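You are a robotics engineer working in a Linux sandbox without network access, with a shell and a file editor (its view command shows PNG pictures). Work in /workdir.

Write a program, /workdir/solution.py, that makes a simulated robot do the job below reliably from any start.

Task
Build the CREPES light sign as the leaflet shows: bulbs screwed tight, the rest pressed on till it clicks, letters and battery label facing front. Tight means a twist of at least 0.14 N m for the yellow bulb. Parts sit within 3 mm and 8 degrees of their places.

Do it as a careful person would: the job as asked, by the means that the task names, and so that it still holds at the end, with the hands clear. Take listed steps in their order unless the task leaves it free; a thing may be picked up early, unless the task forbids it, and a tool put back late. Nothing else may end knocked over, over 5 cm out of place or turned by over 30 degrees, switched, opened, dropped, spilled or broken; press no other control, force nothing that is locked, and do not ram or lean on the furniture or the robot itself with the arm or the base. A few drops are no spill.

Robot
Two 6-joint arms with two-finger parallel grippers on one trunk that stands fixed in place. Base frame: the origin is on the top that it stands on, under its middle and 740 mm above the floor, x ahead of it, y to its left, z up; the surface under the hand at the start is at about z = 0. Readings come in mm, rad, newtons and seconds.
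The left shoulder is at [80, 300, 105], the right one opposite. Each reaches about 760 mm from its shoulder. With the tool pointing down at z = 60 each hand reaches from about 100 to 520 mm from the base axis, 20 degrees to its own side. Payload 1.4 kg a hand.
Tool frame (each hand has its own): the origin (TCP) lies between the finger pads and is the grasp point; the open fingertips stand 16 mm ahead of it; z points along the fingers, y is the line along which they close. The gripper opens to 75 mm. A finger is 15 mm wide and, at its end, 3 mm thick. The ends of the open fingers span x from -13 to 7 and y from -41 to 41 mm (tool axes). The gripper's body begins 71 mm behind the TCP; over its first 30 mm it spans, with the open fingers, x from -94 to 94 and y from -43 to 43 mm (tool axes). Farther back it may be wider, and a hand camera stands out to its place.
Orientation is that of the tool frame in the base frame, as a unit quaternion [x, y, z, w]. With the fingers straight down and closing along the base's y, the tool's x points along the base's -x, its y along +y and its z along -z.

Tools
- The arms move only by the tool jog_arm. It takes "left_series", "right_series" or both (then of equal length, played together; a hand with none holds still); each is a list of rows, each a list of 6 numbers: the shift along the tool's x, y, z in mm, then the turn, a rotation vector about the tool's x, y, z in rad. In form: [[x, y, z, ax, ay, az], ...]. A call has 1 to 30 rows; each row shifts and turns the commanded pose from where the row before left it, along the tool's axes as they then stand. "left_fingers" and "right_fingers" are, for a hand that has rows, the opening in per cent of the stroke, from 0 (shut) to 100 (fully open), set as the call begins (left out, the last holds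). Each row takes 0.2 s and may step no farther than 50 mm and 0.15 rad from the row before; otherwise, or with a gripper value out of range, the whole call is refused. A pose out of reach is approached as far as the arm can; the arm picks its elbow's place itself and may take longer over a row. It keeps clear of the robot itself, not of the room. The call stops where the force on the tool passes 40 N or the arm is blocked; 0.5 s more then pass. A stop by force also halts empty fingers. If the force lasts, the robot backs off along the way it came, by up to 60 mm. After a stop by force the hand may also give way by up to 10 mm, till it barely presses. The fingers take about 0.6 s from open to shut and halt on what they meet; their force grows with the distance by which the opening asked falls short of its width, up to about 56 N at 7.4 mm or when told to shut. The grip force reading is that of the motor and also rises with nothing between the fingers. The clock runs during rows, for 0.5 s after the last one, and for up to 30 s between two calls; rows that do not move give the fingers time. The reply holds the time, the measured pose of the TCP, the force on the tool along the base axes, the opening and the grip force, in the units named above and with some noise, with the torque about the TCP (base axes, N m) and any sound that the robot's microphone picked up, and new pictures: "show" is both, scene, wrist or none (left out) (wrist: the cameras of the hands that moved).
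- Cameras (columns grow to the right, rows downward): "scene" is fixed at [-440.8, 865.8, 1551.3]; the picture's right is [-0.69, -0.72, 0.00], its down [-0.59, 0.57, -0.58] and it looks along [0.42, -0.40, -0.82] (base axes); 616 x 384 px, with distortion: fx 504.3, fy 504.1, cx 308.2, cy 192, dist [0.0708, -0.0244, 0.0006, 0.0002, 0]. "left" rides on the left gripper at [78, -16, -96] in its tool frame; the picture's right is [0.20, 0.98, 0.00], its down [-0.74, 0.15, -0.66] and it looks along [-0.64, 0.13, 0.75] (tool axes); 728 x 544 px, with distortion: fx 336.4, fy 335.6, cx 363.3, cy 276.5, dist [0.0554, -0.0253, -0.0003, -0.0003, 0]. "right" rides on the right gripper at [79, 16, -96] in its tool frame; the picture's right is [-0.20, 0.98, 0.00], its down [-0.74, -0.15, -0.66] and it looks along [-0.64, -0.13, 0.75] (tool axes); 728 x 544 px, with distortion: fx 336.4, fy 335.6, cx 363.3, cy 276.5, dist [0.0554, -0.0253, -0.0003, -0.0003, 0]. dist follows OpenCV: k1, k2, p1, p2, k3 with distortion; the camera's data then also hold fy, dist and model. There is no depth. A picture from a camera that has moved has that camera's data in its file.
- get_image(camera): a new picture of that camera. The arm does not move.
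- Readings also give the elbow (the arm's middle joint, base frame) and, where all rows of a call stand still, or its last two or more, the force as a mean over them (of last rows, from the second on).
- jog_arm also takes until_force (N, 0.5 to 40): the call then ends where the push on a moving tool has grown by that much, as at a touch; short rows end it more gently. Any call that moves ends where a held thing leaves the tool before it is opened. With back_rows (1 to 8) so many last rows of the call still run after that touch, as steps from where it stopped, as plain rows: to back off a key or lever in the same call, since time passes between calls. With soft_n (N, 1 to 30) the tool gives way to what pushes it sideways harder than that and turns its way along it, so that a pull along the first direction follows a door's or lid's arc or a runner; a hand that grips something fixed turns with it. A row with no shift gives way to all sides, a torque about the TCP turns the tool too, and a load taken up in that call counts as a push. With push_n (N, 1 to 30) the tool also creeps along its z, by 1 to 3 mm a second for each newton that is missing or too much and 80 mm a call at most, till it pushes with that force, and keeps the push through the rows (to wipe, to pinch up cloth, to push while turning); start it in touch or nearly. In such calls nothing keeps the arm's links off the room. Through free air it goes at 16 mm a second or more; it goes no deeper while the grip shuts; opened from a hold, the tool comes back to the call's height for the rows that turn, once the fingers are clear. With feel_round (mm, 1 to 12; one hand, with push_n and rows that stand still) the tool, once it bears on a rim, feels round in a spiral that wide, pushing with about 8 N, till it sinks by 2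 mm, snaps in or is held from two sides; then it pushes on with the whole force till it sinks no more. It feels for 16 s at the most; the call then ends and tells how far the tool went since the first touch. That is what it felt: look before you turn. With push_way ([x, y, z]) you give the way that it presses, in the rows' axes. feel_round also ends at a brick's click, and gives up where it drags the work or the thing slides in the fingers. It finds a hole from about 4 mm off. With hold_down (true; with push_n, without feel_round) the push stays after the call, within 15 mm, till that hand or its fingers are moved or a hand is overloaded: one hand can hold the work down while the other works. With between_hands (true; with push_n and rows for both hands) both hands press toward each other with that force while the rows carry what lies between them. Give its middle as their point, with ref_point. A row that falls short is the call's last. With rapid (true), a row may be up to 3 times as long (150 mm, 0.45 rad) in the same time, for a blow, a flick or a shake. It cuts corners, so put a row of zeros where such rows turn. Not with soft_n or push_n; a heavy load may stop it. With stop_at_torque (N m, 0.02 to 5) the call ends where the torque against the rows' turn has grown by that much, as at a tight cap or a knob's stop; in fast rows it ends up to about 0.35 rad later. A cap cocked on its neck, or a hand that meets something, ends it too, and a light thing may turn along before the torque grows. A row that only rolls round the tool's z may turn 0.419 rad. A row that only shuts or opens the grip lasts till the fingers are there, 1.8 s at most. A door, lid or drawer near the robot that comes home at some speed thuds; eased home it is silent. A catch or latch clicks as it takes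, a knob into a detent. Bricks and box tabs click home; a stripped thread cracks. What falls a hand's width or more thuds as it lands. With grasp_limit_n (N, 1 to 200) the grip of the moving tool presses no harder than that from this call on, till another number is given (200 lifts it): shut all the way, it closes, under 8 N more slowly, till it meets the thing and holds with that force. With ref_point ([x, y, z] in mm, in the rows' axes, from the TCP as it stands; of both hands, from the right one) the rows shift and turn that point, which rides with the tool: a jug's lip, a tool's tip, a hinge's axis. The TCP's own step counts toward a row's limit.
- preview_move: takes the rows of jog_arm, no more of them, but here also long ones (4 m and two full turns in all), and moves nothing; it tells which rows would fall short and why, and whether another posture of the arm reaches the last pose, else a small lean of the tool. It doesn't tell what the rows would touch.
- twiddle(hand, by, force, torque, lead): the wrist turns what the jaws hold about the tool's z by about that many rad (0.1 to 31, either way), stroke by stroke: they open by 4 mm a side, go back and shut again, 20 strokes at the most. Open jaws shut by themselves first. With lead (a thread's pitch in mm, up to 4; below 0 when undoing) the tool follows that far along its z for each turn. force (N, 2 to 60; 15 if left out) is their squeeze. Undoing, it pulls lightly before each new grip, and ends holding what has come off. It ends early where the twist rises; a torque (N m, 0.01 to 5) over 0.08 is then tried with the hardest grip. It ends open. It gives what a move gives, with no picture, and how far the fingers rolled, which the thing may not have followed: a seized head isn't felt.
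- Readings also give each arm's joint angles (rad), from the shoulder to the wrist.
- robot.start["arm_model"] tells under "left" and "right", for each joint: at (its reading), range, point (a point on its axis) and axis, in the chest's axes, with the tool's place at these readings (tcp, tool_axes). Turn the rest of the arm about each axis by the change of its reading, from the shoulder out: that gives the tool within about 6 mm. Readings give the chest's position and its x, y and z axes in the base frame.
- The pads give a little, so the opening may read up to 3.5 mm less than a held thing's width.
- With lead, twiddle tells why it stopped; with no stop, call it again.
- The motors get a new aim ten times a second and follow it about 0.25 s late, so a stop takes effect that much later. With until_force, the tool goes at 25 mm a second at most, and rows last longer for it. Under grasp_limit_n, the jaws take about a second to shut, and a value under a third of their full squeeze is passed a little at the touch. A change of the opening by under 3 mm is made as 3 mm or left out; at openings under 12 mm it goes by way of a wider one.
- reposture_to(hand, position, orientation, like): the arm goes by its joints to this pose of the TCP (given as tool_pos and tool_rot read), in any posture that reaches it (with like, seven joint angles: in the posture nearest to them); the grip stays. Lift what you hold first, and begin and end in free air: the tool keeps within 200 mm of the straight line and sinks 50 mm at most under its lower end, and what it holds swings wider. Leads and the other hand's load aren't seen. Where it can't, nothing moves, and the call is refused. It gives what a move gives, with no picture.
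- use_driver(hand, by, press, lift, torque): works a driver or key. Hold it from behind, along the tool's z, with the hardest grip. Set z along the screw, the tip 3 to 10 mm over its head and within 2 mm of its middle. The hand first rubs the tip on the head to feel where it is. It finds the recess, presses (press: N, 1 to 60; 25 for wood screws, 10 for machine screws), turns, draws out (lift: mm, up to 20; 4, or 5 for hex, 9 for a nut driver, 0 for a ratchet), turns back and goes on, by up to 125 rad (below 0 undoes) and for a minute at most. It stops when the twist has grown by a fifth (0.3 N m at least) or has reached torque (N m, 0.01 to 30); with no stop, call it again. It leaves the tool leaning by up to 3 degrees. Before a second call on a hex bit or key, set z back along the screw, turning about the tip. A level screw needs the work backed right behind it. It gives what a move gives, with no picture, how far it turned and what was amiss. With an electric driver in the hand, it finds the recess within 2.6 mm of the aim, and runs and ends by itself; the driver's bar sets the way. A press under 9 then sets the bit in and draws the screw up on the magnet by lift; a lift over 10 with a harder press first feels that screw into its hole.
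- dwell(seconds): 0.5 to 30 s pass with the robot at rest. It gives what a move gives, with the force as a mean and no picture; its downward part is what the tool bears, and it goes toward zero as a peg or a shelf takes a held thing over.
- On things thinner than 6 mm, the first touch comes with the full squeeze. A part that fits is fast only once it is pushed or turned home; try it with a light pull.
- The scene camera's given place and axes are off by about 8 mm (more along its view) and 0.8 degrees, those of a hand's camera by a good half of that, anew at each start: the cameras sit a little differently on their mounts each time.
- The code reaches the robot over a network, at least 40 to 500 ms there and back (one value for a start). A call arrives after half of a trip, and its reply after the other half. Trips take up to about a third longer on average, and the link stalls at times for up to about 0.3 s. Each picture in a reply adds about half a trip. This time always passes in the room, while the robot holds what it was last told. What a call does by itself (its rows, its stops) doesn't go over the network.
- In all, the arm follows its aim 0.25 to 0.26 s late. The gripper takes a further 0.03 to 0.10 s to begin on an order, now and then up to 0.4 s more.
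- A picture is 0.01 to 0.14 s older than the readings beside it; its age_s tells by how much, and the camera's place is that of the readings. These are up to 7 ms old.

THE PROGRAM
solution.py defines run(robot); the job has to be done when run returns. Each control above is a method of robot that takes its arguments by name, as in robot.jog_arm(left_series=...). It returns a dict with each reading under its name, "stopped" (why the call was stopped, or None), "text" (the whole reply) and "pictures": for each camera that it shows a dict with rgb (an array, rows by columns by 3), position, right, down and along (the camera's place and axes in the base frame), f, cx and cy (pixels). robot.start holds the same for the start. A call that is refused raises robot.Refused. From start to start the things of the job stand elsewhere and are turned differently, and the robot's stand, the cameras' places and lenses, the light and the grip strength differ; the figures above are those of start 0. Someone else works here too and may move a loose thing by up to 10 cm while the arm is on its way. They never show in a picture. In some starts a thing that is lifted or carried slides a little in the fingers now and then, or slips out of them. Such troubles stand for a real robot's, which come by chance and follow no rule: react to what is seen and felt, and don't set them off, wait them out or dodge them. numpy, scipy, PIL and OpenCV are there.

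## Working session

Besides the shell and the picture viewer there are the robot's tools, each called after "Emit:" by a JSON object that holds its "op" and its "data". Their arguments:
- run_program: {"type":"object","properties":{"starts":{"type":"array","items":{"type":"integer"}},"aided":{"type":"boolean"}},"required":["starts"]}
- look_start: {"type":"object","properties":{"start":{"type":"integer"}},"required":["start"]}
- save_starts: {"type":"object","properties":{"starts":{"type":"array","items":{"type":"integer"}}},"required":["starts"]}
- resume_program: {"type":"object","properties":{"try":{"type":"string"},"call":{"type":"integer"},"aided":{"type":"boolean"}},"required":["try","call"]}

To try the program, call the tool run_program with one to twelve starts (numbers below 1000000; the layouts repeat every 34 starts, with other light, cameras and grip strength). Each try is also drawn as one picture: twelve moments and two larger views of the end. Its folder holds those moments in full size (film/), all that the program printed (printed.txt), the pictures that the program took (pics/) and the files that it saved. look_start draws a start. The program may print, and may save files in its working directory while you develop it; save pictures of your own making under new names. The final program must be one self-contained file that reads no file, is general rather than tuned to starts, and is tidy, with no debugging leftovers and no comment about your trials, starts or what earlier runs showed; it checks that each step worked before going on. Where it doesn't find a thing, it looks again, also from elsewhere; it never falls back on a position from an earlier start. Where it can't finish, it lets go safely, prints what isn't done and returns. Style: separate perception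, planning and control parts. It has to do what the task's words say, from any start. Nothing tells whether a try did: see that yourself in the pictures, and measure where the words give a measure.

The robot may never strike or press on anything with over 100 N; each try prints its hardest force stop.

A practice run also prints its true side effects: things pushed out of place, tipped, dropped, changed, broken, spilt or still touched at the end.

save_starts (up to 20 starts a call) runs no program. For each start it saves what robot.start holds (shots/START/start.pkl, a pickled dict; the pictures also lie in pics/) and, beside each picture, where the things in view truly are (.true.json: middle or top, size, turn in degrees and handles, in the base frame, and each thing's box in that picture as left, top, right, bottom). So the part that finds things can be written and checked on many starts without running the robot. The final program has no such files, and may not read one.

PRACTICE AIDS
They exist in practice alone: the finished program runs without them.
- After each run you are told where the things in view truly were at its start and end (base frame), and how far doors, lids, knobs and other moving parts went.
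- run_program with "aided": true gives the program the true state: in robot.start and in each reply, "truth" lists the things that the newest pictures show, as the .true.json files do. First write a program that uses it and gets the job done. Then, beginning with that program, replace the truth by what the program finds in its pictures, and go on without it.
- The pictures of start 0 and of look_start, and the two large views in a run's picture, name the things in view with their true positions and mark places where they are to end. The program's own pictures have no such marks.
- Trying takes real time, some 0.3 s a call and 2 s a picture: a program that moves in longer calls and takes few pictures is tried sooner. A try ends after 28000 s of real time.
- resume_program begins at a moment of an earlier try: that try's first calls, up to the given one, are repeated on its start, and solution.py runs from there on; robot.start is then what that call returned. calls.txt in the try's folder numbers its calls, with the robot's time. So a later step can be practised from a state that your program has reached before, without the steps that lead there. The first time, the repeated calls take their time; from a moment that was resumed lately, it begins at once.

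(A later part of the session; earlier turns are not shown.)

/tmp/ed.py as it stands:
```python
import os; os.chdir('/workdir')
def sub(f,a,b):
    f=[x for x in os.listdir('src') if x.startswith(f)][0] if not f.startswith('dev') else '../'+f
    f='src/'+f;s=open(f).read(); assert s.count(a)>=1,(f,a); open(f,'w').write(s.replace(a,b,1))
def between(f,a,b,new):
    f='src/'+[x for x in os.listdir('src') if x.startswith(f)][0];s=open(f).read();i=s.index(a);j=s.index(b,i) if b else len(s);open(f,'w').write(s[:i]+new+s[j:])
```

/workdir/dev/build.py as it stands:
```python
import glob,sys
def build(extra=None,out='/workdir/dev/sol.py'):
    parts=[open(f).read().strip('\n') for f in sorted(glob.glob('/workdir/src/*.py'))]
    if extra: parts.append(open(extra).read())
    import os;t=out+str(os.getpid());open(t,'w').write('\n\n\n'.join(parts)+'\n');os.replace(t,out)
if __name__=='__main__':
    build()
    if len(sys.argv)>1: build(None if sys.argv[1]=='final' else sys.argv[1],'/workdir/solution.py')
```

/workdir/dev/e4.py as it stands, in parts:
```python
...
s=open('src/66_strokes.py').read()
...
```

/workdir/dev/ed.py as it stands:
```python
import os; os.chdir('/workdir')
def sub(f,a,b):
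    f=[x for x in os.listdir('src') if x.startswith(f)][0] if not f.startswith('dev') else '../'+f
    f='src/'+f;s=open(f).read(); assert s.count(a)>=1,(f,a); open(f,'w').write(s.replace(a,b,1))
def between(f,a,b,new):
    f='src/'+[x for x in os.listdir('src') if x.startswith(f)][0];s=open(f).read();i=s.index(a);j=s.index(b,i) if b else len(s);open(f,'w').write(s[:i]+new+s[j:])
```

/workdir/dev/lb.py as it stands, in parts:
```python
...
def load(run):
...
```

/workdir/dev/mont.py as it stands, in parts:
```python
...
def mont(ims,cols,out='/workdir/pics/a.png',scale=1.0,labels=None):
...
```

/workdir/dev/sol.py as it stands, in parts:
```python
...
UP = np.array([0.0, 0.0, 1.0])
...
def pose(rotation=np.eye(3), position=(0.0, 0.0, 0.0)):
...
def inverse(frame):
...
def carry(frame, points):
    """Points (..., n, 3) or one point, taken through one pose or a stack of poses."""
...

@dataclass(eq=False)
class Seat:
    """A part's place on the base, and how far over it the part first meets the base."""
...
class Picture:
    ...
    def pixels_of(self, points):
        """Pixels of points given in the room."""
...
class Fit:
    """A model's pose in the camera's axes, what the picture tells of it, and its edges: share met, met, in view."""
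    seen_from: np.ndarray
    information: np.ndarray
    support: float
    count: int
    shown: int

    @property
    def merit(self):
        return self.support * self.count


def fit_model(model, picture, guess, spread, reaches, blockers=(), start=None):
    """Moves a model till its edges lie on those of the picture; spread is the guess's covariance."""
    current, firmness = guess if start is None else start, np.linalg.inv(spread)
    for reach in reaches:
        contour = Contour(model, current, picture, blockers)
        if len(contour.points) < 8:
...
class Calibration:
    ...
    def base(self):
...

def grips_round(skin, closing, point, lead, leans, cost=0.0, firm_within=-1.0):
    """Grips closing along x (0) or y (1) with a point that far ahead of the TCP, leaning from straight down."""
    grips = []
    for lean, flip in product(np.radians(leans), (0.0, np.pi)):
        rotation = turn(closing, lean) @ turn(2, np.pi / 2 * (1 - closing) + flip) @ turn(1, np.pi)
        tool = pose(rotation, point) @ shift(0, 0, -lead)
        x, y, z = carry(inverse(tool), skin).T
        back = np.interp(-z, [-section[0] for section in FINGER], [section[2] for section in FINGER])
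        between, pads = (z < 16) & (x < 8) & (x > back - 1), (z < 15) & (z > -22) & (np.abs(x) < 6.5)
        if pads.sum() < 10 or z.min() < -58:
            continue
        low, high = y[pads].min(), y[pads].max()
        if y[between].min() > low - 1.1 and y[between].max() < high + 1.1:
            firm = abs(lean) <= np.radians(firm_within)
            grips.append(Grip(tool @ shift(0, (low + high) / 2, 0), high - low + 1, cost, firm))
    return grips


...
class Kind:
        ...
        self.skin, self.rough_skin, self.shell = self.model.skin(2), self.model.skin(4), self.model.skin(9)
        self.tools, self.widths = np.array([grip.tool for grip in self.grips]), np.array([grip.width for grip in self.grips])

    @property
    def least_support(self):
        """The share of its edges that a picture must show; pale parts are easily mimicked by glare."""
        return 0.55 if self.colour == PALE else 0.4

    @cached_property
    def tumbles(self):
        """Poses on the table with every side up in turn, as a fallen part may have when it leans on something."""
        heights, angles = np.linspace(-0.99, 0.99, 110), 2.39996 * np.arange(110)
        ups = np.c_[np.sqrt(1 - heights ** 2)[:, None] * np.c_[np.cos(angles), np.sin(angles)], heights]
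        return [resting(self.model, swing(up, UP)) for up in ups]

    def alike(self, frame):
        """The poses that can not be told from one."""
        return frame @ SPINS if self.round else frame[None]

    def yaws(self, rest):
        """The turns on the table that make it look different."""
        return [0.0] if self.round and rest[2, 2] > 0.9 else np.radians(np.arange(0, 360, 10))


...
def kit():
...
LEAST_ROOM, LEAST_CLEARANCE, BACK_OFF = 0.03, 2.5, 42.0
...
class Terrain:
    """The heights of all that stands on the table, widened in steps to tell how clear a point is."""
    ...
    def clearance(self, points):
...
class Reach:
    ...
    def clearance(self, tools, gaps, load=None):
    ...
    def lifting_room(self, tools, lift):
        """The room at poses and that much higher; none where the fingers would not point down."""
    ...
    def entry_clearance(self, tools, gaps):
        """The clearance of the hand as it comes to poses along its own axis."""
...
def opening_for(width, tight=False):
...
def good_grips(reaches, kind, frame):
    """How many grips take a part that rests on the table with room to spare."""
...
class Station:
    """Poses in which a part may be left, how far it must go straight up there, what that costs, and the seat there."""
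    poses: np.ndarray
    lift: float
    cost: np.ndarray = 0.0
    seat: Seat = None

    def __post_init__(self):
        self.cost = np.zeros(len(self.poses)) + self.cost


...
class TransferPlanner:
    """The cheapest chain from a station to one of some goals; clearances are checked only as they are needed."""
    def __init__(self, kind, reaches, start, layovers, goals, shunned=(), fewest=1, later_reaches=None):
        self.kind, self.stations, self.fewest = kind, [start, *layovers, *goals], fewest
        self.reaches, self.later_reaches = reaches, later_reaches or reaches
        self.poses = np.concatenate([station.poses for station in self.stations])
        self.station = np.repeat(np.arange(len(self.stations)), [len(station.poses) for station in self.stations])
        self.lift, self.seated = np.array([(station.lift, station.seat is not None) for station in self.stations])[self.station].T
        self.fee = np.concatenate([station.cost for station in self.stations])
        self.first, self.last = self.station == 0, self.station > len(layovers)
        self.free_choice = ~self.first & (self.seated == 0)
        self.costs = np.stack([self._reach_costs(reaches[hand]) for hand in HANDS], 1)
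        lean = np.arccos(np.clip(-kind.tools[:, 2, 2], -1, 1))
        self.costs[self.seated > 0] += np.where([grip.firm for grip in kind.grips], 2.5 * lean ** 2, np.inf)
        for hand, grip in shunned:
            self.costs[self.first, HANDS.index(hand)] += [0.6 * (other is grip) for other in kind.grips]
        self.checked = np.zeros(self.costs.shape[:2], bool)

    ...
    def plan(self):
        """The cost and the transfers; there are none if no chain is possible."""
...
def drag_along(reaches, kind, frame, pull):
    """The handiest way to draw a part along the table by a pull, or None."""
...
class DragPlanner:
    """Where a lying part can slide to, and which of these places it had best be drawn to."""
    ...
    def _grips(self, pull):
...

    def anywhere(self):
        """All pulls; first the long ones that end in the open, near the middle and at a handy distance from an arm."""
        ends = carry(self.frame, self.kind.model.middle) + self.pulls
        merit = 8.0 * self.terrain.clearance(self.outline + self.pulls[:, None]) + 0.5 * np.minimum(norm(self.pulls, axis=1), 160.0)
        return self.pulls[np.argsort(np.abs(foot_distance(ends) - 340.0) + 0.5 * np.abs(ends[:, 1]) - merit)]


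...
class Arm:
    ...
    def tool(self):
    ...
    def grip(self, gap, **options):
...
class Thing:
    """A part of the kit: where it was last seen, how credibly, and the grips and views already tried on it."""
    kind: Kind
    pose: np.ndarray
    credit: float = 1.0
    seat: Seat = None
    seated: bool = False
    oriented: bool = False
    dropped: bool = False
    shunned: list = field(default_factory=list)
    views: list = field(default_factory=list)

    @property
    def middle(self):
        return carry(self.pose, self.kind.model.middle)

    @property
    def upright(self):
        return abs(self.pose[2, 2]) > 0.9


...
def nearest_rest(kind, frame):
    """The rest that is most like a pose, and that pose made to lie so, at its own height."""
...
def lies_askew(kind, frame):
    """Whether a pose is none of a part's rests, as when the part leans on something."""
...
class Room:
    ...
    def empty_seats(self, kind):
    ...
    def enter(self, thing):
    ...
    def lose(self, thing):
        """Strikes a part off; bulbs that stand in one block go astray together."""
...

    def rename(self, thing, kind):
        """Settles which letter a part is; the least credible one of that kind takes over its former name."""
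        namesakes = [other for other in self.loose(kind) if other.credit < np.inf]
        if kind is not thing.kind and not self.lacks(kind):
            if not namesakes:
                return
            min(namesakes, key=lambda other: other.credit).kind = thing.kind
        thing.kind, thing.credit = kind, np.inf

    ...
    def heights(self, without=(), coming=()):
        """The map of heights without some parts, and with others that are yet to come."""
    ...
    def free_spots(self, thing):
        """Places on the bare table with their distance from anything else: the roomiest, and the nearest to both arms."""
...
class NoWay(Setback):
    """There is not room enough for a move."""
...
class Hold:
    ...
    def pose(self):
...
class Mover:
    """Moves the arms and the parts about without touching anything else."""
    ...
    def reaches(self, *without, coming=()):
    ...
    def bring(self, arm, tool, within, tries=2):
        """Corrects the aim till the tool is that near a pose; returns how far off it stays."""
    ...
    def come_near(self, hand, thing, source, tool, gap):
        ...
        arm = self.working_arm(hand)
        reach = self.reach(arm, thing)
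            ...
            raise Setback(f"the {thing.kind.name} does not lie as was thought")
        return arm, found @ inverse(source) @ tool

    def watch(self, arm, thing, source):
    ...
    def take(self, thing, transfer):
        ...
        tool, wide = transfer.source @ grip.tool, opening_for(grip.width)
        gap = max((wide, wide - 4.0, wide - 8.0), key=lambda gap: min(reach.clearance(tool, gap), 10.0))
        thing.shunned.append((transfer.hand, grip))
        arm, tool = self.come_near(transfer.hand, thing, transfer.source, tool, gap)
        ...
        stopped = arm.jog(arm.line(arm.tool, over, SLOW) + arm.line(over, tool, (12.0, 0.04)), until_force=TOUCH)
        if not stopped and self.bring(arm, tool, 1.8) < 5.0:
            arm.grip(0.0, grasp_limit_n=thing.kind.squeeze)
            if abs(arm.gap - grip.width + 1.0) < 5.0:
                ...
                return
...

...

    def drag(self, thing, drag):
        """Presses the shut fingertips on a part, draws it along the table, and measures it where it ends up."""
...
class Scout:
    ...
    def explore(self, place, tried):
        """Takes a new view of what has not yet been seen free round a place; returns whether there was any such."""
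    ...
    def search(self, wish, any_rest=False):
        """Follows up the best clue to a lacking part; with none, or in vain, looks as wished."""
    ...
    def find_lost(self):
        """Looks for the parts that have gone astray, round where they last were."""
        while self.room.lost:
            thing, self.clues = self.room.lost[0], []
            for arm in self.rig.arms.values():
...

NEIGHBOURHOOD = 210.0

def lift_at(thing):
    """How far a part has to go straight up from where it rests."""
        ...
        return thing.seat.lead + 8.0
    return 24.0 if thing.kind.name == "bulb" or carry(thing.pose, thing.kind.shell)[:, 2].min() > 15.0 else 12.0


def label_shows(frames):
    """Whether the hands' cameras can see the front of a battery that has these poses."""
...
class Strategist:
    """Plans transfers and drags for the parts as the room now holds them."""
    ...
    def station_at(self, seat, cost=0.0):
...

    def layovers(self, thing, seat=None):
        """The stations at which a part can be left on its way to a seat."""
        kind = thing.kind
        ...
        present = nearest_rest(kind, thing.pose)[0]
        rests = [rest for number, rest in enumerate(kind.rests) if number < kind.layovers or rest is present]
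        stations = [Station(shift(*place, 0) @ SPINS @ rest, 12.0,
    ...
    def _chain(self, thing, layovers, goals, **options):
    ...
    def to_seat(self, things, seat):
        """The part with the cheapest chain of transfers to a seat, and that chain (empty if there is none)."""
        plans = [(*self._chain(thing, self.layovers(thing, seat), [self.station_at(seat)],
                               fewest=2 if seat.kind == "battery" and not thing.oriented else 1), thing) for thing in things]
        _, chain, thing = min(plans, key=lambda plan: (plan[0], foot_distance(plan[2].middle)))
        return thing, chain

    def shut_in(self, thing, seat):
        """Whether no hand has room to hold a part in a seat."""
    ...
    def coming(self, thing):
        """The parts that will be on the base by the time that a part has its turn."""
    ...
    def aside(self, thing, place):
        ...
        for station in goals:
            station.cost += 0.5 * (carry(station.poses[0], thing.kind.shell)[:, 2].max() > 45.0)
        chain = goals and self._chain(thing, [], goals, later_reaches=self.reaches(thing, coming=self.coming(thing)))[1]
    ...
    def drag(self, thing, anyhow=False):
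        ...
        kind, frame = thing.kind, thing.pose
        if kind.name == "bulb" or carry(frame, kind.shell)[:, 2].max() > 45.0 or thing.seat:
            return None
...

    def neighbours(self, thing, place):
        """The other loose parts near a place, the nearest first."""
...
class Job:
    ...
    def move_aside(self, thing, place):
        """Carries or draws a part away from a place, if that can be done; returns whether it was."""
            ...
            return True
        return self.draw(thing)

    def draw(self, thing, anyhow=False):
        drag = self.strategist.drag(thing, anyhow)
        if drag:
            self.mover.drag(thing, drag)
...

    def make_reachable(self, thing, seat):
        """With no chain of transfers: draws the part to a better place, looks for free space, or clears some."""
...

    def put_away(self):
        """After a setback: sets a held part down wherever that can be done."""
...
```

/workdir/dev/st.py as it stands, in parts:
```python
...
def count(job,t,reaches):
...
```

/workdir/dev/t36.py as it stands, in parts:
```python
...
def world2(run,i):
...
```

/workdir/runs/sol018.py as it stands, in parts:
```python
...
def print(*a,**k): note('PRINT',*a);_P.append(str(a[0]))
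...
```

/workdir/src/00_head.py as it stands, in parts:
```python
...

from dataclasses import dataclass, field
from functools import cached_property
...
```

```bash
cd /workdir/dev; cat > t41.py <<'E'
from t36 import *
def loadcase(f):
    run,i,name,fr=pickle.load(open(f,'rb'));L,rig,eyes,room,pic,idx=world2(run,i);thing=Thing(eyes.kinds[name],fr,dropped=True);room.enter(thing)
    for t in room.things:
        room.landmarks.append(t.middle[:2])
        if t.seat: t.seat=min((s for s in room.seats if s.kind==t.kind.name),key=lambda s:norm((rig.calibration.base@s.frame-t.pose)[:3,3]));t.seated=True
    room.landmarks+=[np.array([370.,s*277]) for s in (-1,1)]+[np.array([550.,-350]),np.array([600,400.])]
    return f'{run[:3]}_{run[9:]}:{i}',rig,eyes,room,pic,idx,thing
FILES=sorted(glob.glob('/workdir/dev/cases/*.pkl'))
if __name__=='__main__':
  ims=[];labels=[]
  for f in FILES:
    tag,rig,eyes,room,pic,idx,thing=loadcase(f);p=pic(idx[-1]);q=p.pixels_of(thing.middle);x,y=np.clip(q,100,[628,444]).astype(int)
    ims.append(np.uint8(255*(np.clip(p.rgb[y-100:y+100,x-100:x+100,::-1],0,255)/255.)**.75));labels.append(tag+' '+thing.kind.name[:3])
  mont(ims,7,labels=labels)
E
python3 t41.py
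```

```text
(no output)
```

View /workdir/pics/a.png

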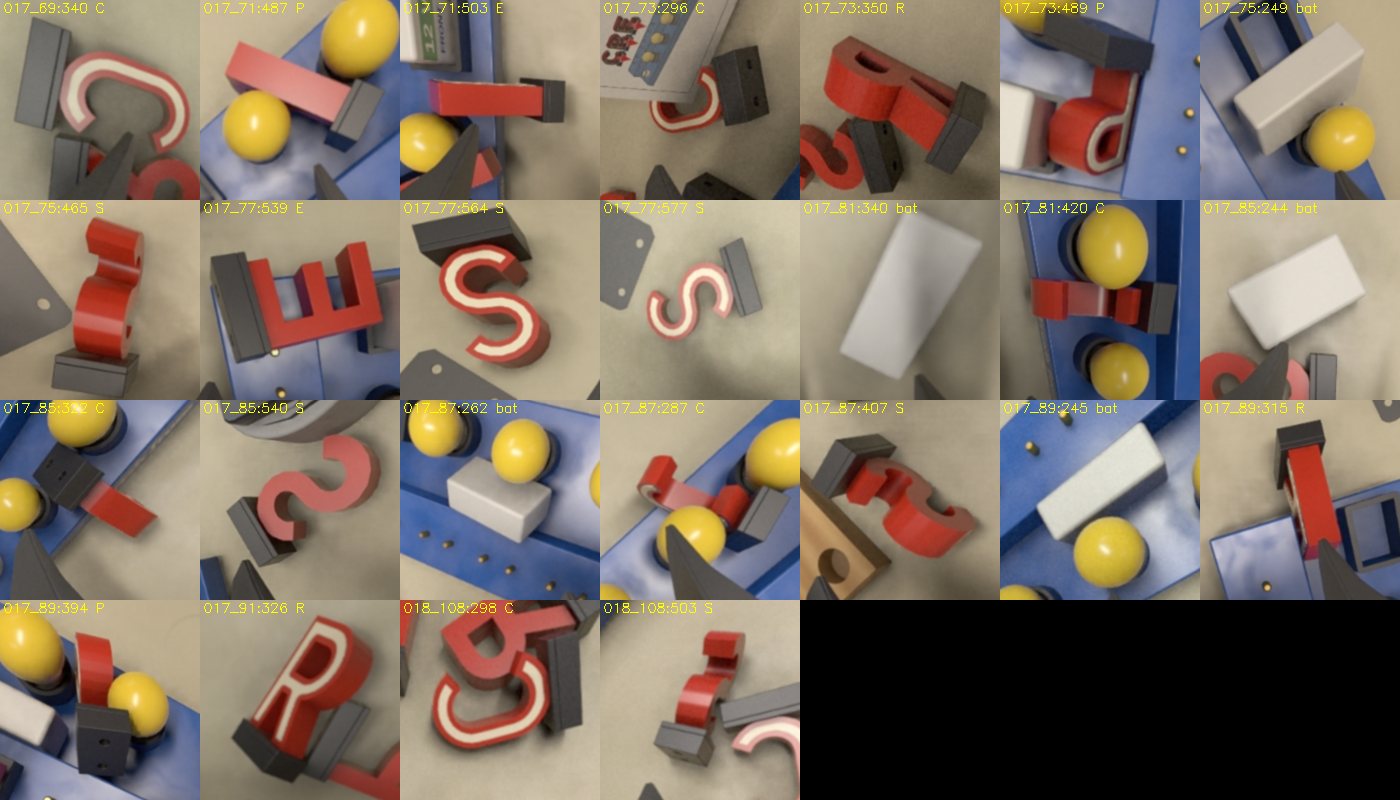

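```bash
cd /workdir; git status 2>/dev/null | head -2; cp -r src runs/src018; python3 - <<'E'
import sys; sys.path.insert(0,'/workdir/dev')
from ed import *
sub('55','''    def alike(self, frame):''','''    @cached_property
    def spare_grips(self):
        """Grips all over the part and from all sides, for when it lies where the usual ones have no room."""
        skin, middle, leans = self.model.skin(1), self.model.middle, np.arange(0, 360, 15)
        x, _, z = np.maximum(self.model.high - middle - 8.0, 0.0)
        if self.round:
            places = [(1, self.grips[0].tool[:3, 3] * UP)]
        else:
            places = [(0, middle + [0, 0, up]) for up in np.linspace(-z, z, 5)]
            places += [(1, middle + [aside, 0, up]) for aside in (-x, 0, x) for up in np.linspace(-z, z, 5)]
        return [grip for closing, point in places for lead in (0, 8) for grip in
                grips_round(skin, closing, point, lead, leans, 0.005 * norm(point - middle) + 0.01 * lead, least_pad=60)]

    def alike(self, frame):''')
sub('55','''cost=0.0, firm_within=-1.0):''','''cost=0.0, firm_within=-1.0, least_pad=10):''')
sub('55','''if pads.sum() < 10 or''','''if pads.sum() < least_pad or''')
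E
grep -n "tools\b" src/*.py | grep "kind\.\|self\.tools"; grep -n "widths" src/*.py; cat > dev/t42.py <<'E'
from t41 import *
K=kit()
for k in K.values(): t0=time.time();print(k.name,len(k.grips),len(k.spare_grips),'%.1fs'%(time.time()-t0),sorted(set(round(g.width) for g in k.spare_grips)))
for f in FILES:
    tag,rig,eyes,room,pic,idx,thing=loadcase(f);kind=K[thing.kind.name];mover=Mover(rig,eyes,room);out=[]
    for G in (kind.grips,kind.spare_grips):
        tools=thing.pose@np.array([g.tool for g in G]);w=np.array([g.width for g in G])
        for h,reach in mover.reaches(thing).items():
            ok=reach.lifting_room(tools,24.)>0.03
            c=reach.entry_clearance(tools[ok],opening_for(w[ok])) if ok.any() else np.array([-99]);c2=reach.entry_clearance(tools[ok],opening_for(w[ok],True)) if ok.any() else np.array([-99])
            out.append('%s %3d: %3d(%3.0f) %3d(%3.0f)'%(h[0],ok.sum(),(c>0).sum(),c.max(),(c2>1).sum(),c2.max()))
    print('%-12s %3s'%(tag,kind.name[:3]),' | '.join(out),len(room.free_spots(thing)))
E
cd dev; python3 t42.py
```

```text
src/55_grips.py:110:        self.tools, self.widths = np.array([grip.tool for grip in self.grips]), np.array([grip.width for grip in self.grips])
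src/65_transfers.py:13:    tools, gaps = poses[:, None] @ kind.tools, np.tile(opening_for(kind.widths), (len(poses), 1))
src/65_transfers.py:56:        lean = np.arccos(np.clip(-kind.tools[:, 2, 2], -1, 1))
src/65_transfers.py:63:        room = reach.lifting_room(self.poses[:, None] @ self.kind.tools, self.lift[:, None])
src/65_transfers.py:72:        tools = self.poses[index] @ self.kind.tools[open_]
src/65_transfers.py:73:        clear = reach.entry_clearance(tools, opening_for(self.kind.widths[open_], self.seated[index]))
src/67_views.py:36:        self.hand, self.joints, self.tools, self.cameras = hand, joints[usable], tools[usable], tools[usable] @ mount
src/67_views.py:40:        ends = np.stack([self.tools[:, :3, 3], self.cameras[:, :3, 3]], 1)
src/67_views.py:52:        tools = self.tools[options]
src/55_grips.py:105:    widths: np.ndarray = field(init=False)
src/55_grips.py:110:        self.tools, self.widths = np.array([grip.tool for grip in self.grips]), np.array([grip.width for grip in self.grips])
src/65_transfers.py:13:    tools, gaps = poses[:, None] @ kind.tools, np.tile(opening_for(kind.widths), (len(poses), 1))
src/65_transfers.py:73:        clear = reach.entry_clearance(tools, opening_for(self.kind.widths[open_], self.seated[index]))
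bulb 34 96 0.0s [40]
knob 70 96 0.0s [28]
battery 252 1720 0.5s [28, 40]
C 140 1195 0.5s [20, 30, 38, 39, 41, 44, 45, 46, 50]
E 140 1230 0.5s [20, 30, 39, 45, 50]
P 140 1264 0.5s [20, 30, 39, 42, 44, 45, 46, 50]
R 140 1276 0.6s [20, 30, 42, 44, 45, 46, 50]
S 138 1245 0.5s [20, 30, 40, 42, 43, 44, 45, 46, 50]
017_69:340     C l  20:   0(-18)   0(-18) | r   0:   0(-99)   0(-99) | l  56:   0(-18)   0( -0) | r   0:   0(-99)   0(-99) 32
017_71:487     P l   7:   0( -1)   0( -1) | r  16:   0( -1)   0( -1) | l  82:   0(-24)   0(-18) | r 252:   0( -1)   0( -1) 32
017_71:503     E l   3:   0(-62)   0(-47) | r  26:   0( -1)   0( -1) | l 110:  33( 12)  35( 13) | r 291:  39( 19)  41( 19) 32
017_73:296     C l  11:   0(-29)   0(-29) | r   1:   0(-140)   0(-47) | l  46:   0( -1)   0( -1) | r  10:   0(-71)   0(-71) 26
017_73:350     R l  11:   0(-10)   0( -0) | r   4:   0(-58)   0(-58) | l 314:  82( 17)  93( 17) | r  46:   0(-28)   0(-28) 27
017_73:489     P l   0:   0(-99)   0(-99) | r   9:   0(-57)   0(-43) | l  70:   0( -1)   0( -0) | r 223:   0( -1)   0( -1) 32
017_75:249   bat l  19:   0( -1)   0( -1) | r   8:   0(-15)   0( -7) | l 103:   0( -0)   1(  3) | r  72:   0( -0)   0(  1) 31
017_75:465     S l   1:   0(-823)   0(-813) | r   0:   0(-99)   0(-99) | l  27:   0(-790)   0(-786) | r   0:   0(-99)   0(-99) 32
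017_77:539     E l   7:   0( -4)   0( -0) | r   4:   0( -1)   0( -1) | l  19:   4(  3)   4(  4) | r  15:   2(  4)   1(  4) 32
017_77:564     S l   3:   0(-855)   0(-843) | r   0:   0(-99)   0(-99) | l   6:   0(-854)   0(-842) | r   0:   0(-99)   0(-99) 32
017_77:577     S l   3:   0(-830)   0(-801) | r   0:   0(-99)   0(-99) | l   6:   0(-821)   0(-818) | r   0:   0(-99)   0(-99) 32
017_81:340   bat l  46:  38( 12)  38( 12) | r  23:  23( 12)  23( 12) | l 105:  37( 18)  37( 18) | r  46:  23( 18)  23( 18) 32
017_81:420     C l   8:   0(-41)   0(-37) | r  13:   0( -1)   0( -1) | l  95:   5(  2)   9(  4) | r 176:  17(  4)  18(  5) 32
017_85:244   bat l  65:  27( 12)  47( 12) | r  18:  10(  9)  14(  9) | l 147:  25( 18)  49( 18) | r  47:   9( 14)  15( 14) 31
017_85:322     C l   4:   0(-10)   0(-10) | r   4:   0(-10)   0(-10) | l  75:  16( 19)  16( 19) | r 176:  14( 19)  14( 19) 32
017_85:540     S l   2:   0(-133)   0(-133) | r   4:   0(-49)   0(-49) | l   2:   0( -1)   0( -1) | r   4:   0(-39)   0(-39) 32
017_87:262   bat l   7:   0(-32)   0(-23) | r   7:   0(-31)   0(-22) | l 131:   0(-21)   0(-18) | r 131:   0( -1)   0( -1) 32
017_87:287     C l   2:   0( -4)   0( -4) | r   2:   0( -1)   0( -1) | l 151:   2(  2)   2(  2) | r  43:   0( -1)   0( -1) 32
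017_87:407     S l  13:   0(-18)   1(  2) | r   2:   0( -9)   1(  2) | l 220:  34(  7)  41(  8) | r 119:  22(  7)  26(  9) 32
017_89:245   bat l   8:   0(-31)   0(-30) | r  15:   0(-31)   0(-30) | l 152:   0(-11)   0(-10) | r 274:   0(-11)   0(-10) 32
017_89:315     R l   6:   0(-22)   0(-22) | r  27:   0(-22)   0(-22) | l 109:  16( 18)  15( 17) | r 260:  14(  5)  13(  4) 32
017_89:394     P l   5:   0(-52)   0(-48) | r  12:   0(-22)   0(-14) | l  91:   0( -6)   0( -1) | r 138:   0( -1)   0( -1) 32
017_91:326     R l   9:   0( -1)   0( -1) | r  27:   0( -1)   0( -1) | l  93:   3(  4)   4(  7) | r  79:   0( -1)   1(  1) 32
018_108:298    C l  27:   0( -5)  10(  5) | r   3:   0(-10)   0( -0) | l  85:   0( -1)  10(  7) | r 155:   0( -7)   1(  2) 29
018_108:503    S l  16:   0(-20)   0(-14) | r   7:   0(-38)   0(-29) | l 278:  16(  2)  19(  3) | r 108:   6(  2)   6(  3) 32
018_114:450    E l   2:   0( -0)   1(  2) | r   0:   0(-99)   0(-99) | l 144:  76( 19)  74( 19) | r   0:   0(-99)   0(-99) 32
```

```bash
cd /workdir; python3 - <<'E'
import sys; sys.path.insert(0,'/workdir/dev')
from ed import *
sub('55','for lead in (0, 8) for grip in','for lead in (0, 8, 14) for grip in')
sub('55','0.01 * lead, least_pad=60)','0.002 * lead ** 2, least_pad=60)')
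sub('55','''    def alike(self, frame):''','''    def with_grips(self, grips):
        return replace(self, rests=[rest[:3, :3] for rest in self.rests], grips=grips)

    def alike(self, frame):''')
sub('65','''@dataclass
class Station:''','''def grips_with_room(reaches, grips, frame, lift):
    """Some of the grips for which a hand has the most room at a part with that pose, all unlike each other."""
    tools, gaps = frame @ np.array([grip.tool for grip in grips]), opening_for(np.array([grip.width for grip in grips]), True)
    chosen = set()
    for reach in reaches.values():
        open_ = np.flatnonzero(reach.lifting_room(tools, lift) > LEAST_ROOM)
        clear = reach.entry_clearance(tools[open_], gaps[open_]) if len(open_) else np.zeros(0)
        ranked = sorted(np.flatnonzero(clear > 1.0), key=lambda k: grips[open_[k]].cost - 0.1 * min(clear[k], 10.0))
        ways = [tuple(tools[open_[k], :3, :3].round(2).ravel()) for k in ranked]
        chosen |= {open_[k] for number, k in enumerate(ranked) if ways[:number].count(ways[number]) < 2}
    return [grips[index] for index in sorted(chosen)]


@dataclass
class Station:''')
sub('65','''    seat: Seat = None

    def __post''','''    seat: Seat = None
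    tight: bool = False

    def __post''')
sub('65','''        self.lift, self.seated = np.array([(station.lift, station.seat is not None) for station in self.stations])[self.station].T
''','''        self.lift, self.seated, self.tight = np.array([(station.lift, station.seat is not None, station.tight)
                                                       for station in self.stations])[self.station].T
''')
sub('65','opening_for(self.kind.widths[open_], self.seated[index])','opening_for(self.kind.widths[open_], self.seated[index] or self.tight[index])')
sub('86','''    def layovers(self, thing, seat=None):
        """The stations at which a part can be left on its way to a seat."""''','''    def layovers(self, thing, seat=None, any_rest=False):
        """The stations at which a part can be left on its way to a seat."""''')
sub('86','if number < kind.layovers or rest is present]','if number < kind.layovers or rest is present or any_rest]')
sub('86','''    def drag(self''','''    def rescue(self, thing):
        """A transfer that takes a part by whatever grip there is room for and leaves it in the open, or None."""
        kind, reaches, lift = thing.kind, self.reaches(thing), lift_at(thing)
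        grips = grips_with_room(reaches, kind.spare_grips, thing.pose, lift)
        goals = self.layovers(thing, any_rest=True)
        for station in goals:
            station.cost += 0.5 * (kind.rests.index(nearest_rest(kind, station.poses[0])[0]) >= kind.layovers)
        if not grips or not goals:
            return None
        here = Station(kind.alike(thing.pose), lift, tight=True)
        chain = TransferPlanner(kind.with_grips(grips), reaches, here, [], goals, thing.shunned).plan()[1]
        return chain[0] if chain else None

    def drag(self''')
sub('86','''(kind.rests.index(nearest_rest(kind, station.poses[0])[0]) >= kind.layovers)''','''all(nearest_rest(kind, station.poses[0])[0] is not rest for rest in kind.rests[:kind.layovers])''')
E
cat src/00_head.py; cat > dev/t43.py <<'E'
from t41 import *
K=kit()
for n,f in enumerate(FILES):
    if n%2!=int(sys.argv[1]): continue
    tag,rig,eyes,room,pic,idx,thing=loadcase(f);kind=thing.kind;mover=Mover(rig,eyes,room);st=Strategist(room,eyes.kinds,mover.reaches,np.random.default_rng(0));t0=time.time()
    G=grips_with_room(mover.reaches(thing),kind.spare_grips,thing.pose,lift_at(thing));tr=st.rescue(thing)
    if tr:
        T=tr.source@tr.grip.tool;r=mover.reach(rig.arms[tr.hand],thing)
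        s='%s w%d cost %.2f lean %d clear %.0f -> %s rest %d lean %d'%(tr.hand,tr.grip.width,tr.grip.cost,57.3*np.arccos(-T[2,2]),r.entry_clearance(T,opening_for(tr.grip.width,True)),tr.target[:3,3].round(),[x is nearest_rest(kind,tr.target)[0] for x in kind.rests].index(True),57.3*np.arccos(-(tr.target@tr.grip.tool)[2,2]))
    print('%-12s %3s'%(tag,kind.name[:3]),len(G),s if tr else None,'%.1fs'%(time.time()-t0),flush=True)
E
sed -i 's/^from dataclasses import dataclass, field$/from dataclasses import dataclass, field, replace/' src/00_head.py; cd dev; python3 build.py; (python3 t43.py 0 > /tmp/a0 2>&1 &) ; sleep 2; python3 t43.py 1 > /tmp/a1 2>&1; sleep 5; cat /tmp/a0 /tmp/a1 | sort
```

```text
"""Builds the CREPES light sign: bulbs, dimmer knob, battery pack and letters, in the leaflet's order."""

from dataclasses import dataclass, field
from functools import cached_property
from itertools import product

import cv2
import numpy as np
from numpy.linalg import norm
from scipy import ndimage
from scipy.spatial import ConvexHull
from scipy.spatial.transform import Rotation


      ~~~~~~~~~~~~~~~~~~~~~~~~~~~~~~~~~~~~~~~~~~~~~~~~~~~~~~~~~~~^~~~~~~~~~~~~~~~~~~~~~~~~~~~~~~~~~~~~~~~~~~~~~~~~~~~~~~~~~~~~~~~~~~~~~~~~~~~~~~~~~~~~~~~~~~~~~~~~~~~~~~~~~~~~~~~~~~~~~~~~~~~~~~~~~~~~~~~~~~~~~~~~~~~~~~~~~~~~~~~~~~~~~~~~~~~~~~~~~~~~~~~~~~~~~~~~~~~~~~~~~~~~~~~~~~~~~~~~~~~~~~~~~~~~~~~~~~~~~~~~~~~~~~~~~~~~~~~
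    s='%s w%d cost %.2f lean %d clear %.0f -> %s rest %d lean %d'%(tr.hand,tr.grip.width,tr.grip.cost,57.3*np.arccos(-T[2,2]),r.entry_clearance(T,opening_for(tr.grip.width,True)),tr.target[:3,3].round(),[x is nearest_rest(kind,tr.target)[0] for x in kind.rests].index(True),57.3*np.arccos(-(tr.target@tr.grip.tool)[2,2]))
  File "/workdir/dev/t43.py", line 9, in <module>
  s='%s w%d cost %.2f lean %d clear %.0f -> %s rest %d lean %d'%(tr.hand,tr.grip.width,tr.grip.cost,57.3*np.arccos(-T[2,2]),r.entry_clearance(T,opening_for(tr.grip.width,True)),tr.target[:3,3].round(),[x is nearest_rest(kind,tr.target)[0] for x in kind.rests].index(True),57.3*np.arccos(-(tr.target@tr.grip.tool)[2,2]))
/workdir/dev/t43.py:9: RuntimeWarning: invalid value encountered in arccos
017_69:340     C 1 left w12 cost 0.48 lean 40 clear 12 -> [ 302. -122.   16.] rest 2 lean 40 1.2s
017_71:487     P 0 None 1.1s
017_71:503     E 18 right w20 cost 0.09 lean 12 clear 7 -> [240. 160.   0.] rest 1 lean 45 2.4s
017_73:296     C 0 None 1.0s
017_73:489     P 1 left w30 cost 0.51 lean 31 clear 2 -> [211. 111.  25.] rest 3 lean 45 1.3s
017_75:465     S 0 None 1.0s
017_77:564     S 0 None 1.0s
017_81:340   bat 25 left w40 cost 0.13 lean 45 clear 11 -> [160. -40.   1.] rest 1 lean 45 2.3s
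017_85:244   bat 23 left w40 cost 0.20 lean 15 clear 12 -> [250.  76.  15.] rest 2 lean 15 1.7s
017_85:540     S 0 None 1.0s
017_87:287     C 2 left w20 cost 0.32 lean 28 clear 2 -> [309. 402.  25.] rest 3 lean 30 1.1s
017_89:245   bat 0 None 1.2s
017_89:394     P 6 left w20 cost 0.59 lean 51 clear 2 -> [420. 220.   0.] rest 1 lean 60 1.7s
018_108:298    C 22 left w45 cost 0.48 lean 38 clear 12 -> [218. 238.  16.] rest 2 lean 19 1.8s
018_114:450    E 16 left w20 cost 0.00 lean 30 clear 12 -> [298. 458.  25.] rest 3 lean 30 1.4s
Traceback (most recent call last):
ValueError: cannot convert float NaN to integer
```

```bash
cd /workdir; python3 - <<'E'
import re,glob,numpy as np
R={}
for f in sorted(glob.glob('runs/01[5678]_*/notes.txt')):
    T=open(f).read().split('\n');seen=set()
    for n,l in enumerate(T):
        m=re.search(r'PLAN (battery|knob|letter \d \(\w\)) \[(.*?)\] \w/',l)
        if not m or m[1] in seen: continue
        seen.add(m[1]);z=float(m[2].split()[2]);s=re.search(r'sight \w+ (\S+) \d+ \[(.*?)\]',T[n+1])
        if s and z<16: v=np.array(s[2].split(),float);R.setdefault(m[1][:4],[]).append(v[2] if m[1]=='knob' else v[1])
for k,v in R.items(): print(k,len(v),'mean %.1f sd %.1f'%(np.mean(v),np.std(v)),np.percentile(v,[2,10,50,90,98]).round(1))
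E
sed -n '/^def battery_model/,/^def /p' src/30*.py; sed -n '/^def knob_model/,/^def /p' src/30*.py;  grep -h "force on the tool changed" runs/018_start108/notes.txt | head -1
```

```text
knob 42 mean -0.6 sd 1.3 [-2.8 -2.2 -0.6  1.1  2.3]
batt 42 mean -1.0 sd 2.5 [-5.4 -4.2 -1.2  2.   4. ]
lett 247 mean 0.3 sd 2.1 [-3.2 -2.   0.1  3.   5. ]
def battery_model():
    return Model([box(-20, 20, -14, 14, 0, 75, PALE, 2.0)], 2.5)


def base_model():
def knob_model():
    return Model([Lathe([(0, 0), (14, 0), (14, 19.5), (12.5, 21), (0, 21)], PALE)], 1.8)


def battery_model():
230 726s   REPLY stopped in row 5 (left hand): the force on the tool changed by as much as was asked; the commanded pose now lies on the row's line, as far along as the tool got
```

```bash
cd /workdir; python3 - <<'E'
import sys; sys.path.insert(0,'/workdir/dev')
from ed import *
between('55','''        skin, middle, leans = self.model.skin(1)''','''    def with_grips''','''        skin, middle = self.model.skin(1), self.model.middle
        x, _, z = self.model.high - middle - 8.0
        places = [(0, 0.0, up) for up in np.linspace(-z, z, 5)] + list(product([1], (-x, 0.0, x), np.linspace(-z, z, 5)))
        return [grip for closing, aside, up in ([] if self.round else places) for lead in (0, 8, 14) for grip in
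                grips_round(skin, closing, middle + [aside, 0, up], lead, np.arange(0, 360, 15),
                            0.005 * np.hypot(aside, up) + 0.002 * lead ** 2, least_pad=60)]

''')
sub('65','''    tools, gaps = frame @ np.array([grip.tool for grip in grips]), opening_for(np.array([grip.width for grip in grips]), True)
    chosen = set()
''','''    tools = frame @ np.reshape([grip.tool for grip in grips], (-1, 4, 4))
    gaps, chosen = opening_for(np.array([grip.width for grip in grips]), tight=True), set()
''')
between('86','''    def rescue(self''','''    def neighbours''','''    def drag(self, thing, anyhow=False, away_from=None):
        """A drag that brings a lying part to or toward where it can be taken well, or (anyhow) elsewhere; or None."""
        kind, frame = thing.kind, thing.pose
        if kind.name == "bulb" or carry(frame, kind.shell)[:, 2].max() > 45.0 or thing.seat:
            return None
        reaches, later = self.reaches(thing), self.reaches(thing, coming=self.coming(thing))
        planner = DragPlanner(kind, frame, Terrain(self.room.heights([thing])), later, self.random)
        rankings = [planner.anywhere] if anyhow else [planner.to_grips, planner.toward_grips]
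        if away_from is not None and good_grips(later, kind, frame):
            rankings = [lambda: planner.away_from(away_from)]
        return next(filter(None, (drag_along(reaches, kind, frame, pull) for ranking in rankings for pull in ranking())), None)

''')
sub('86','''    def shut_in(self''','''    def rescue(self, thing, seat):
        """The first transfer of a chain to a seat that may use any grip and any rest, or None."""
        kind, reaches, lift = thing.kind, self.reaches(thing), lift_at(thing)
        kind = kind.with_grips(kind.grips + grips_with_room(reaches, kind.spare_grips, thing.pose, lift))
        here = Station(kind.alike(thing.pose), lift, seat=thing.seat, tight=True)
        chain = TransferPlanner(kind, reaches, here, self.layovers(thing, seat, any_rest=True), [self.station_at(seat)],
                                thing.shunned, fewest_transfers(thing)).plan()[1]
        return chain[0] if chain else None

    def shut_in(self''')
sub('86','''        plans = [(*self._chain(thing, self.layovers(thing, seat), [self.station_at(seat)],
                               fewest=2 if seat.kind == "battery" and not thing.oriented else 1), thing) for thing in things]
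''','''        plans = [(*self._chain(thing, self.layovers(thing, seat), [self.station_at(seat)], fewest=fewest_transfers(thing)), thing)
                 for thing in things]
''')
sub('86','''def label_shows(''','''def fewest_transfers(thing):
    """A battery has to be left where its label can be read before it goes to its seat."""
    return 2 if thing.kind.name == "battery" and not thing.oriented else 1


def label_shows(''')
sub('86','''if number < kind.layovers or rest is present or any_rest]''','''if number < kind.layovers or rest is present
                 or any_rest and not kind.round]''')
sub('66','''    def anywhere(self):''','''    def away_from(self, place):
        """The pulls that take the part farther from a place and leave it where it can be taken well, the farthest first."""
        middle = carry(self.frame, self.kind.model.middle)
        gains = norm((middle + self.pulls - place)[:, :2], axis=1) - norm((middle - place)[:2])
        ranked = np.argsort(0.3 * norm(self.pulls, axis=1) - np.minimum(gains, 160.0))
        return (self.pulls[k] for k in ranked if gains[k] > 30.0 and self._grips(self.pulls[k]) > 2)

    def anywhere(self):''')
sub('90','''        return self.draw(thing)

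    def draw(self, thing, anyhow=False):
        drag = self.strategist.drag(thing, anyhow)
''','''        return self.draw(thing, away_from=place)

    def draw(self, thing, **options):
        drag = self.strategist.drag(thing, **options)
''')
between('90','''    def make_reachable''','''    def put_away''','''    def rescue(self, thing, seat):
        transfer = self.strategist.rescue(thing, seat)
        if transfer:
            self.transfer(thing, transfer)
        return transfer is not None

    def make_reachable(self, thing, seat):
        """With no usual chain of transfers: tries other grips, draws the part, looks for free space, or clears some."""
        self.strategist.daring += 1
        at_hand = good_grips(self.mover.reaches(thing), thing.kind, thing.pose) > 0
        flat = not lies_high(thing)
        if not flat and self.rescue(thing, seat) or not at_hand and self.draw(thing):
            return
        place = (self.rig.calibration.base @ seat.frame)[:3, 3] if at_hand else thing.middle
        if len(thing.views) < 2 + self.strategist.daring // 5 and self.scout.explore(place, thing.views):
            return
        if any(self.move_aside(other, place) for other in self.strategist.neighbours(thing, place)):
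            return
        if flat and self.rescue(thing, seat) or not self.strategist.shut_in(thing, seat) and self.draw(thing, anyhow=True):
            return
        self.scout.explore(place, thing.views)
        thing.doubtful = thing.dropped and self.strategist.daring % 6 < 2
        raise NoWay(f"no way was found to bring the {thing.kind.name} to its place")

''')
sub('90','flat = not lies_high(thing)','flat = thing.top < FLAT_TOP')
sub('86','carry(frame, kind.shell)[:, 2].max() > 45.0 or thing.seat','thing.top > FLAT_TOP or thing.seat')
sub('86','[:, 2].max() > 45.0)','[:, 2].max() > FLAT_TOP)')
sub('86','NEIGHBOURHOOD = 210.0','NEIGHBOURHOOD, FLAT_TOP = 210.0, 45.0')
sub('86','''or carry(thing.pose, thing.kind.shell)[:, 2].min() > 15.0 else''','''or thing.bottom > 15.0 else''')
sub('75','''    dropped: bool = False
''','''    dropped: bool = False
    doubtful: bool = False
''')
sub('75','''    @property
    def upright(self):''','''    @property
    def bottom(self):
        return carry(self.pose, self.kind.shell)[:, 2].min()

    @property
    def top(self):
        return carry(self.pose, self.kind.shell)[:, 2].max()

    @property
    def upright(self):''')
sub('78','''    def rename(self''','''    def unsettle(self, moved):
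        """Casts doubt on the fallen parts that may lean on one that is about to be moved."""
        for thing in self.things:
            if thing is not moved and thing.dropped and norm(thing.middle - moved.middle) < 100.0:
                thing.doubtful = thing.bottom > 8.0 or lies_askew(thing.kind, thing.pose)

    def rename(self''')
sub('81','''        while self.room.lost:
''','''        for thing in [thing for thing in self.room.things if thing.doubtful]:
            self.room.lose(thing)
        while self.room.lost:
''')
sub('80','''        return arm, found @ inverse(source) @ tool
''','''        self.room.unsettle(thing)
        return arm, found @ inverse(source) @ tool
''')
sub('80','''        gap = max((wide, wide - 4.0, wide - 8.0), key=lambda gap: min(reach.clearance(tool, gap), 10.0))
''','''        openings = [(wide, 10.0), (wide - 4.0, 10.0), (wide - 8.0, 10.0), (opening_for(grip.width, tight=True), 3.0)]
        gap = max(openings, key=lambda option: min(reach.clearance(tool, option[0]), option[1]))[0]
''')
sub('80','''        if not stopped and self.bring(arm, tool, 1.8) < 5.0:
''','''        if self.bring(arm, tool, 1.8, tries=0 if stopped else 2) < 5.0:
''')
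E
cat > dev/t43.py <<'E'
from t41 import *
for n,f in enumerate(FILES):
    if n%2!=int(sys.argv[1]): continue
    tag,rig,eyes,room,pic,idx,thing=loadcase(f);kind=thing.kind;mover=Mover(rig,eyes,room);st=Strategist(room,eyes.kinds,mover.reaches,np.random.default_rng(0));t0=time.time()
    tr=st.rescue(thing,room.empty_seats(kind)[0])
    if tr:
        T=tr.source@tr.grip.tool;r=mover.reach(rig.arms[tr.hand],thing);ln=lambda T:57.3*np.arccos(np.clip(-T[2,2],-1,1))
        s='%s w%d cost %.2f lean %d clear %.0f -> %s rest %d lean %d'%(tr.hand,tr.grip.width,tr.grip.cost,ln(T),r.entry_clearance(T,opening_for(tr.grip.width,True)),tr.target[:3,3].round(),[x is nearest_rest(kind,tr.target)[0] for x in kind.rests].index(True),ln(tr.target@tr.grip.tool))
    print('%-12s %3s'%(tag,kind.name[:3]),s if tr else None,'%.1fs'%(time.time()-t0),flush=True)
import resource;print('mem',resource.getrusage(0).ru_maxrss/1e3)
E
cd dev; python3 build.py; (python3 t43.py 0 > /tmp/a0 2>&1 &) ; sleep 2; python3 t43.py 1 > /tmp/a1 2>&1; sleep 15; cat /tmp/a0 /tmp/a1 | sort
```

```text
017_69:340     C left w12 cost 0.48 lean 40 clear 12 -> [282. 422.  16.] rest 2 lean 40 17.1s
017_71:487     P None 5.3s
017_71:503     E right w20 cost 0.09 lean 12 clear 7 -> [200. 100.   0.] rest 1 lean 45 7.8s
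017_73:296     C None 3.8s
017_73:350     R left w30 cost 0.18 lean 15 clear 16 -> [564. 420.  25.] rest 3 lean 15 11.9s
017_73:489     P left w30 cost 0.51 lean 31 clear 2 -> [229.   2.  25.] rest 3 lean 45 11.3s
017_75:249   bat left w28 cost 0.55 lean 61 clear 3 -> [240. 220.   1.] rest 1 lean 30 16.0s
017_75:465     S None 3.7s
017_77:539     E right w39 cost 0.13 lean 11 clear 4 -> [169. -49.  16.] rest 0 lean 10 24.7s
017_77:564     S None 4.3s
017_77:577     S None 5.4s
017_81:340   bat left w40 cost 0.13 lean 45 clear 11 -> [160. -40.   1.] rest 1 lean 45 15.1s
017_81:420     C left w20 cost 0.31 lean 46 clear 4 -> [220. 120.   0.] rest 1 lean 45 7.2s
017_85:244   bat left w40 cost 0.10 lean 25 clear 8 -> [360.  20.   1.] rest 1 lean 65 16.9s
017_85:322     C right w20 cost 0.12 lean 4 clear 12 -> [289.  78.  25.] rest 4 lean 45 8.3s
017_85:540     S None 4.2s
017_87:262   bat None 7.0s
017_87:287     C left w20 cost 0.32 lean 28 clear 2 -> [391. 242.  25.] rest 3 lean 30 8.3s
017_87:407     S left w20 cost 0.51 lean 50 clear 10 -> [420.   0.   0.] rest 1 lean 45 8.8s
017_89:245   bat None 9.3s
017_89:315     R right w30 cost 0.12 lean 34 clear 4 -> [ 300. -180.    0.] rest 1 lean 30 4.8s
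017_89:394     P left w20 cost 0.59 lean 51 clear 2 -> [420. 220.   0.] rest 1 lean 60 5.7s
017_91:326     R left w20 cost 0.32 lean 46 clear 7 -> [418. 162.  25.] rest 3 lean 0 6.1s
018_108:298    C left w50 cost 0.10 lean 31 clear 5 -> [349. 382.  16.] rest 2 lean 5 18.0s
018_114:450    E left w20 cost 0.00 lean 15 clear 12 -> [422. 342.  25.] rest 3 lean 15 9.5s
mem 540.284
```

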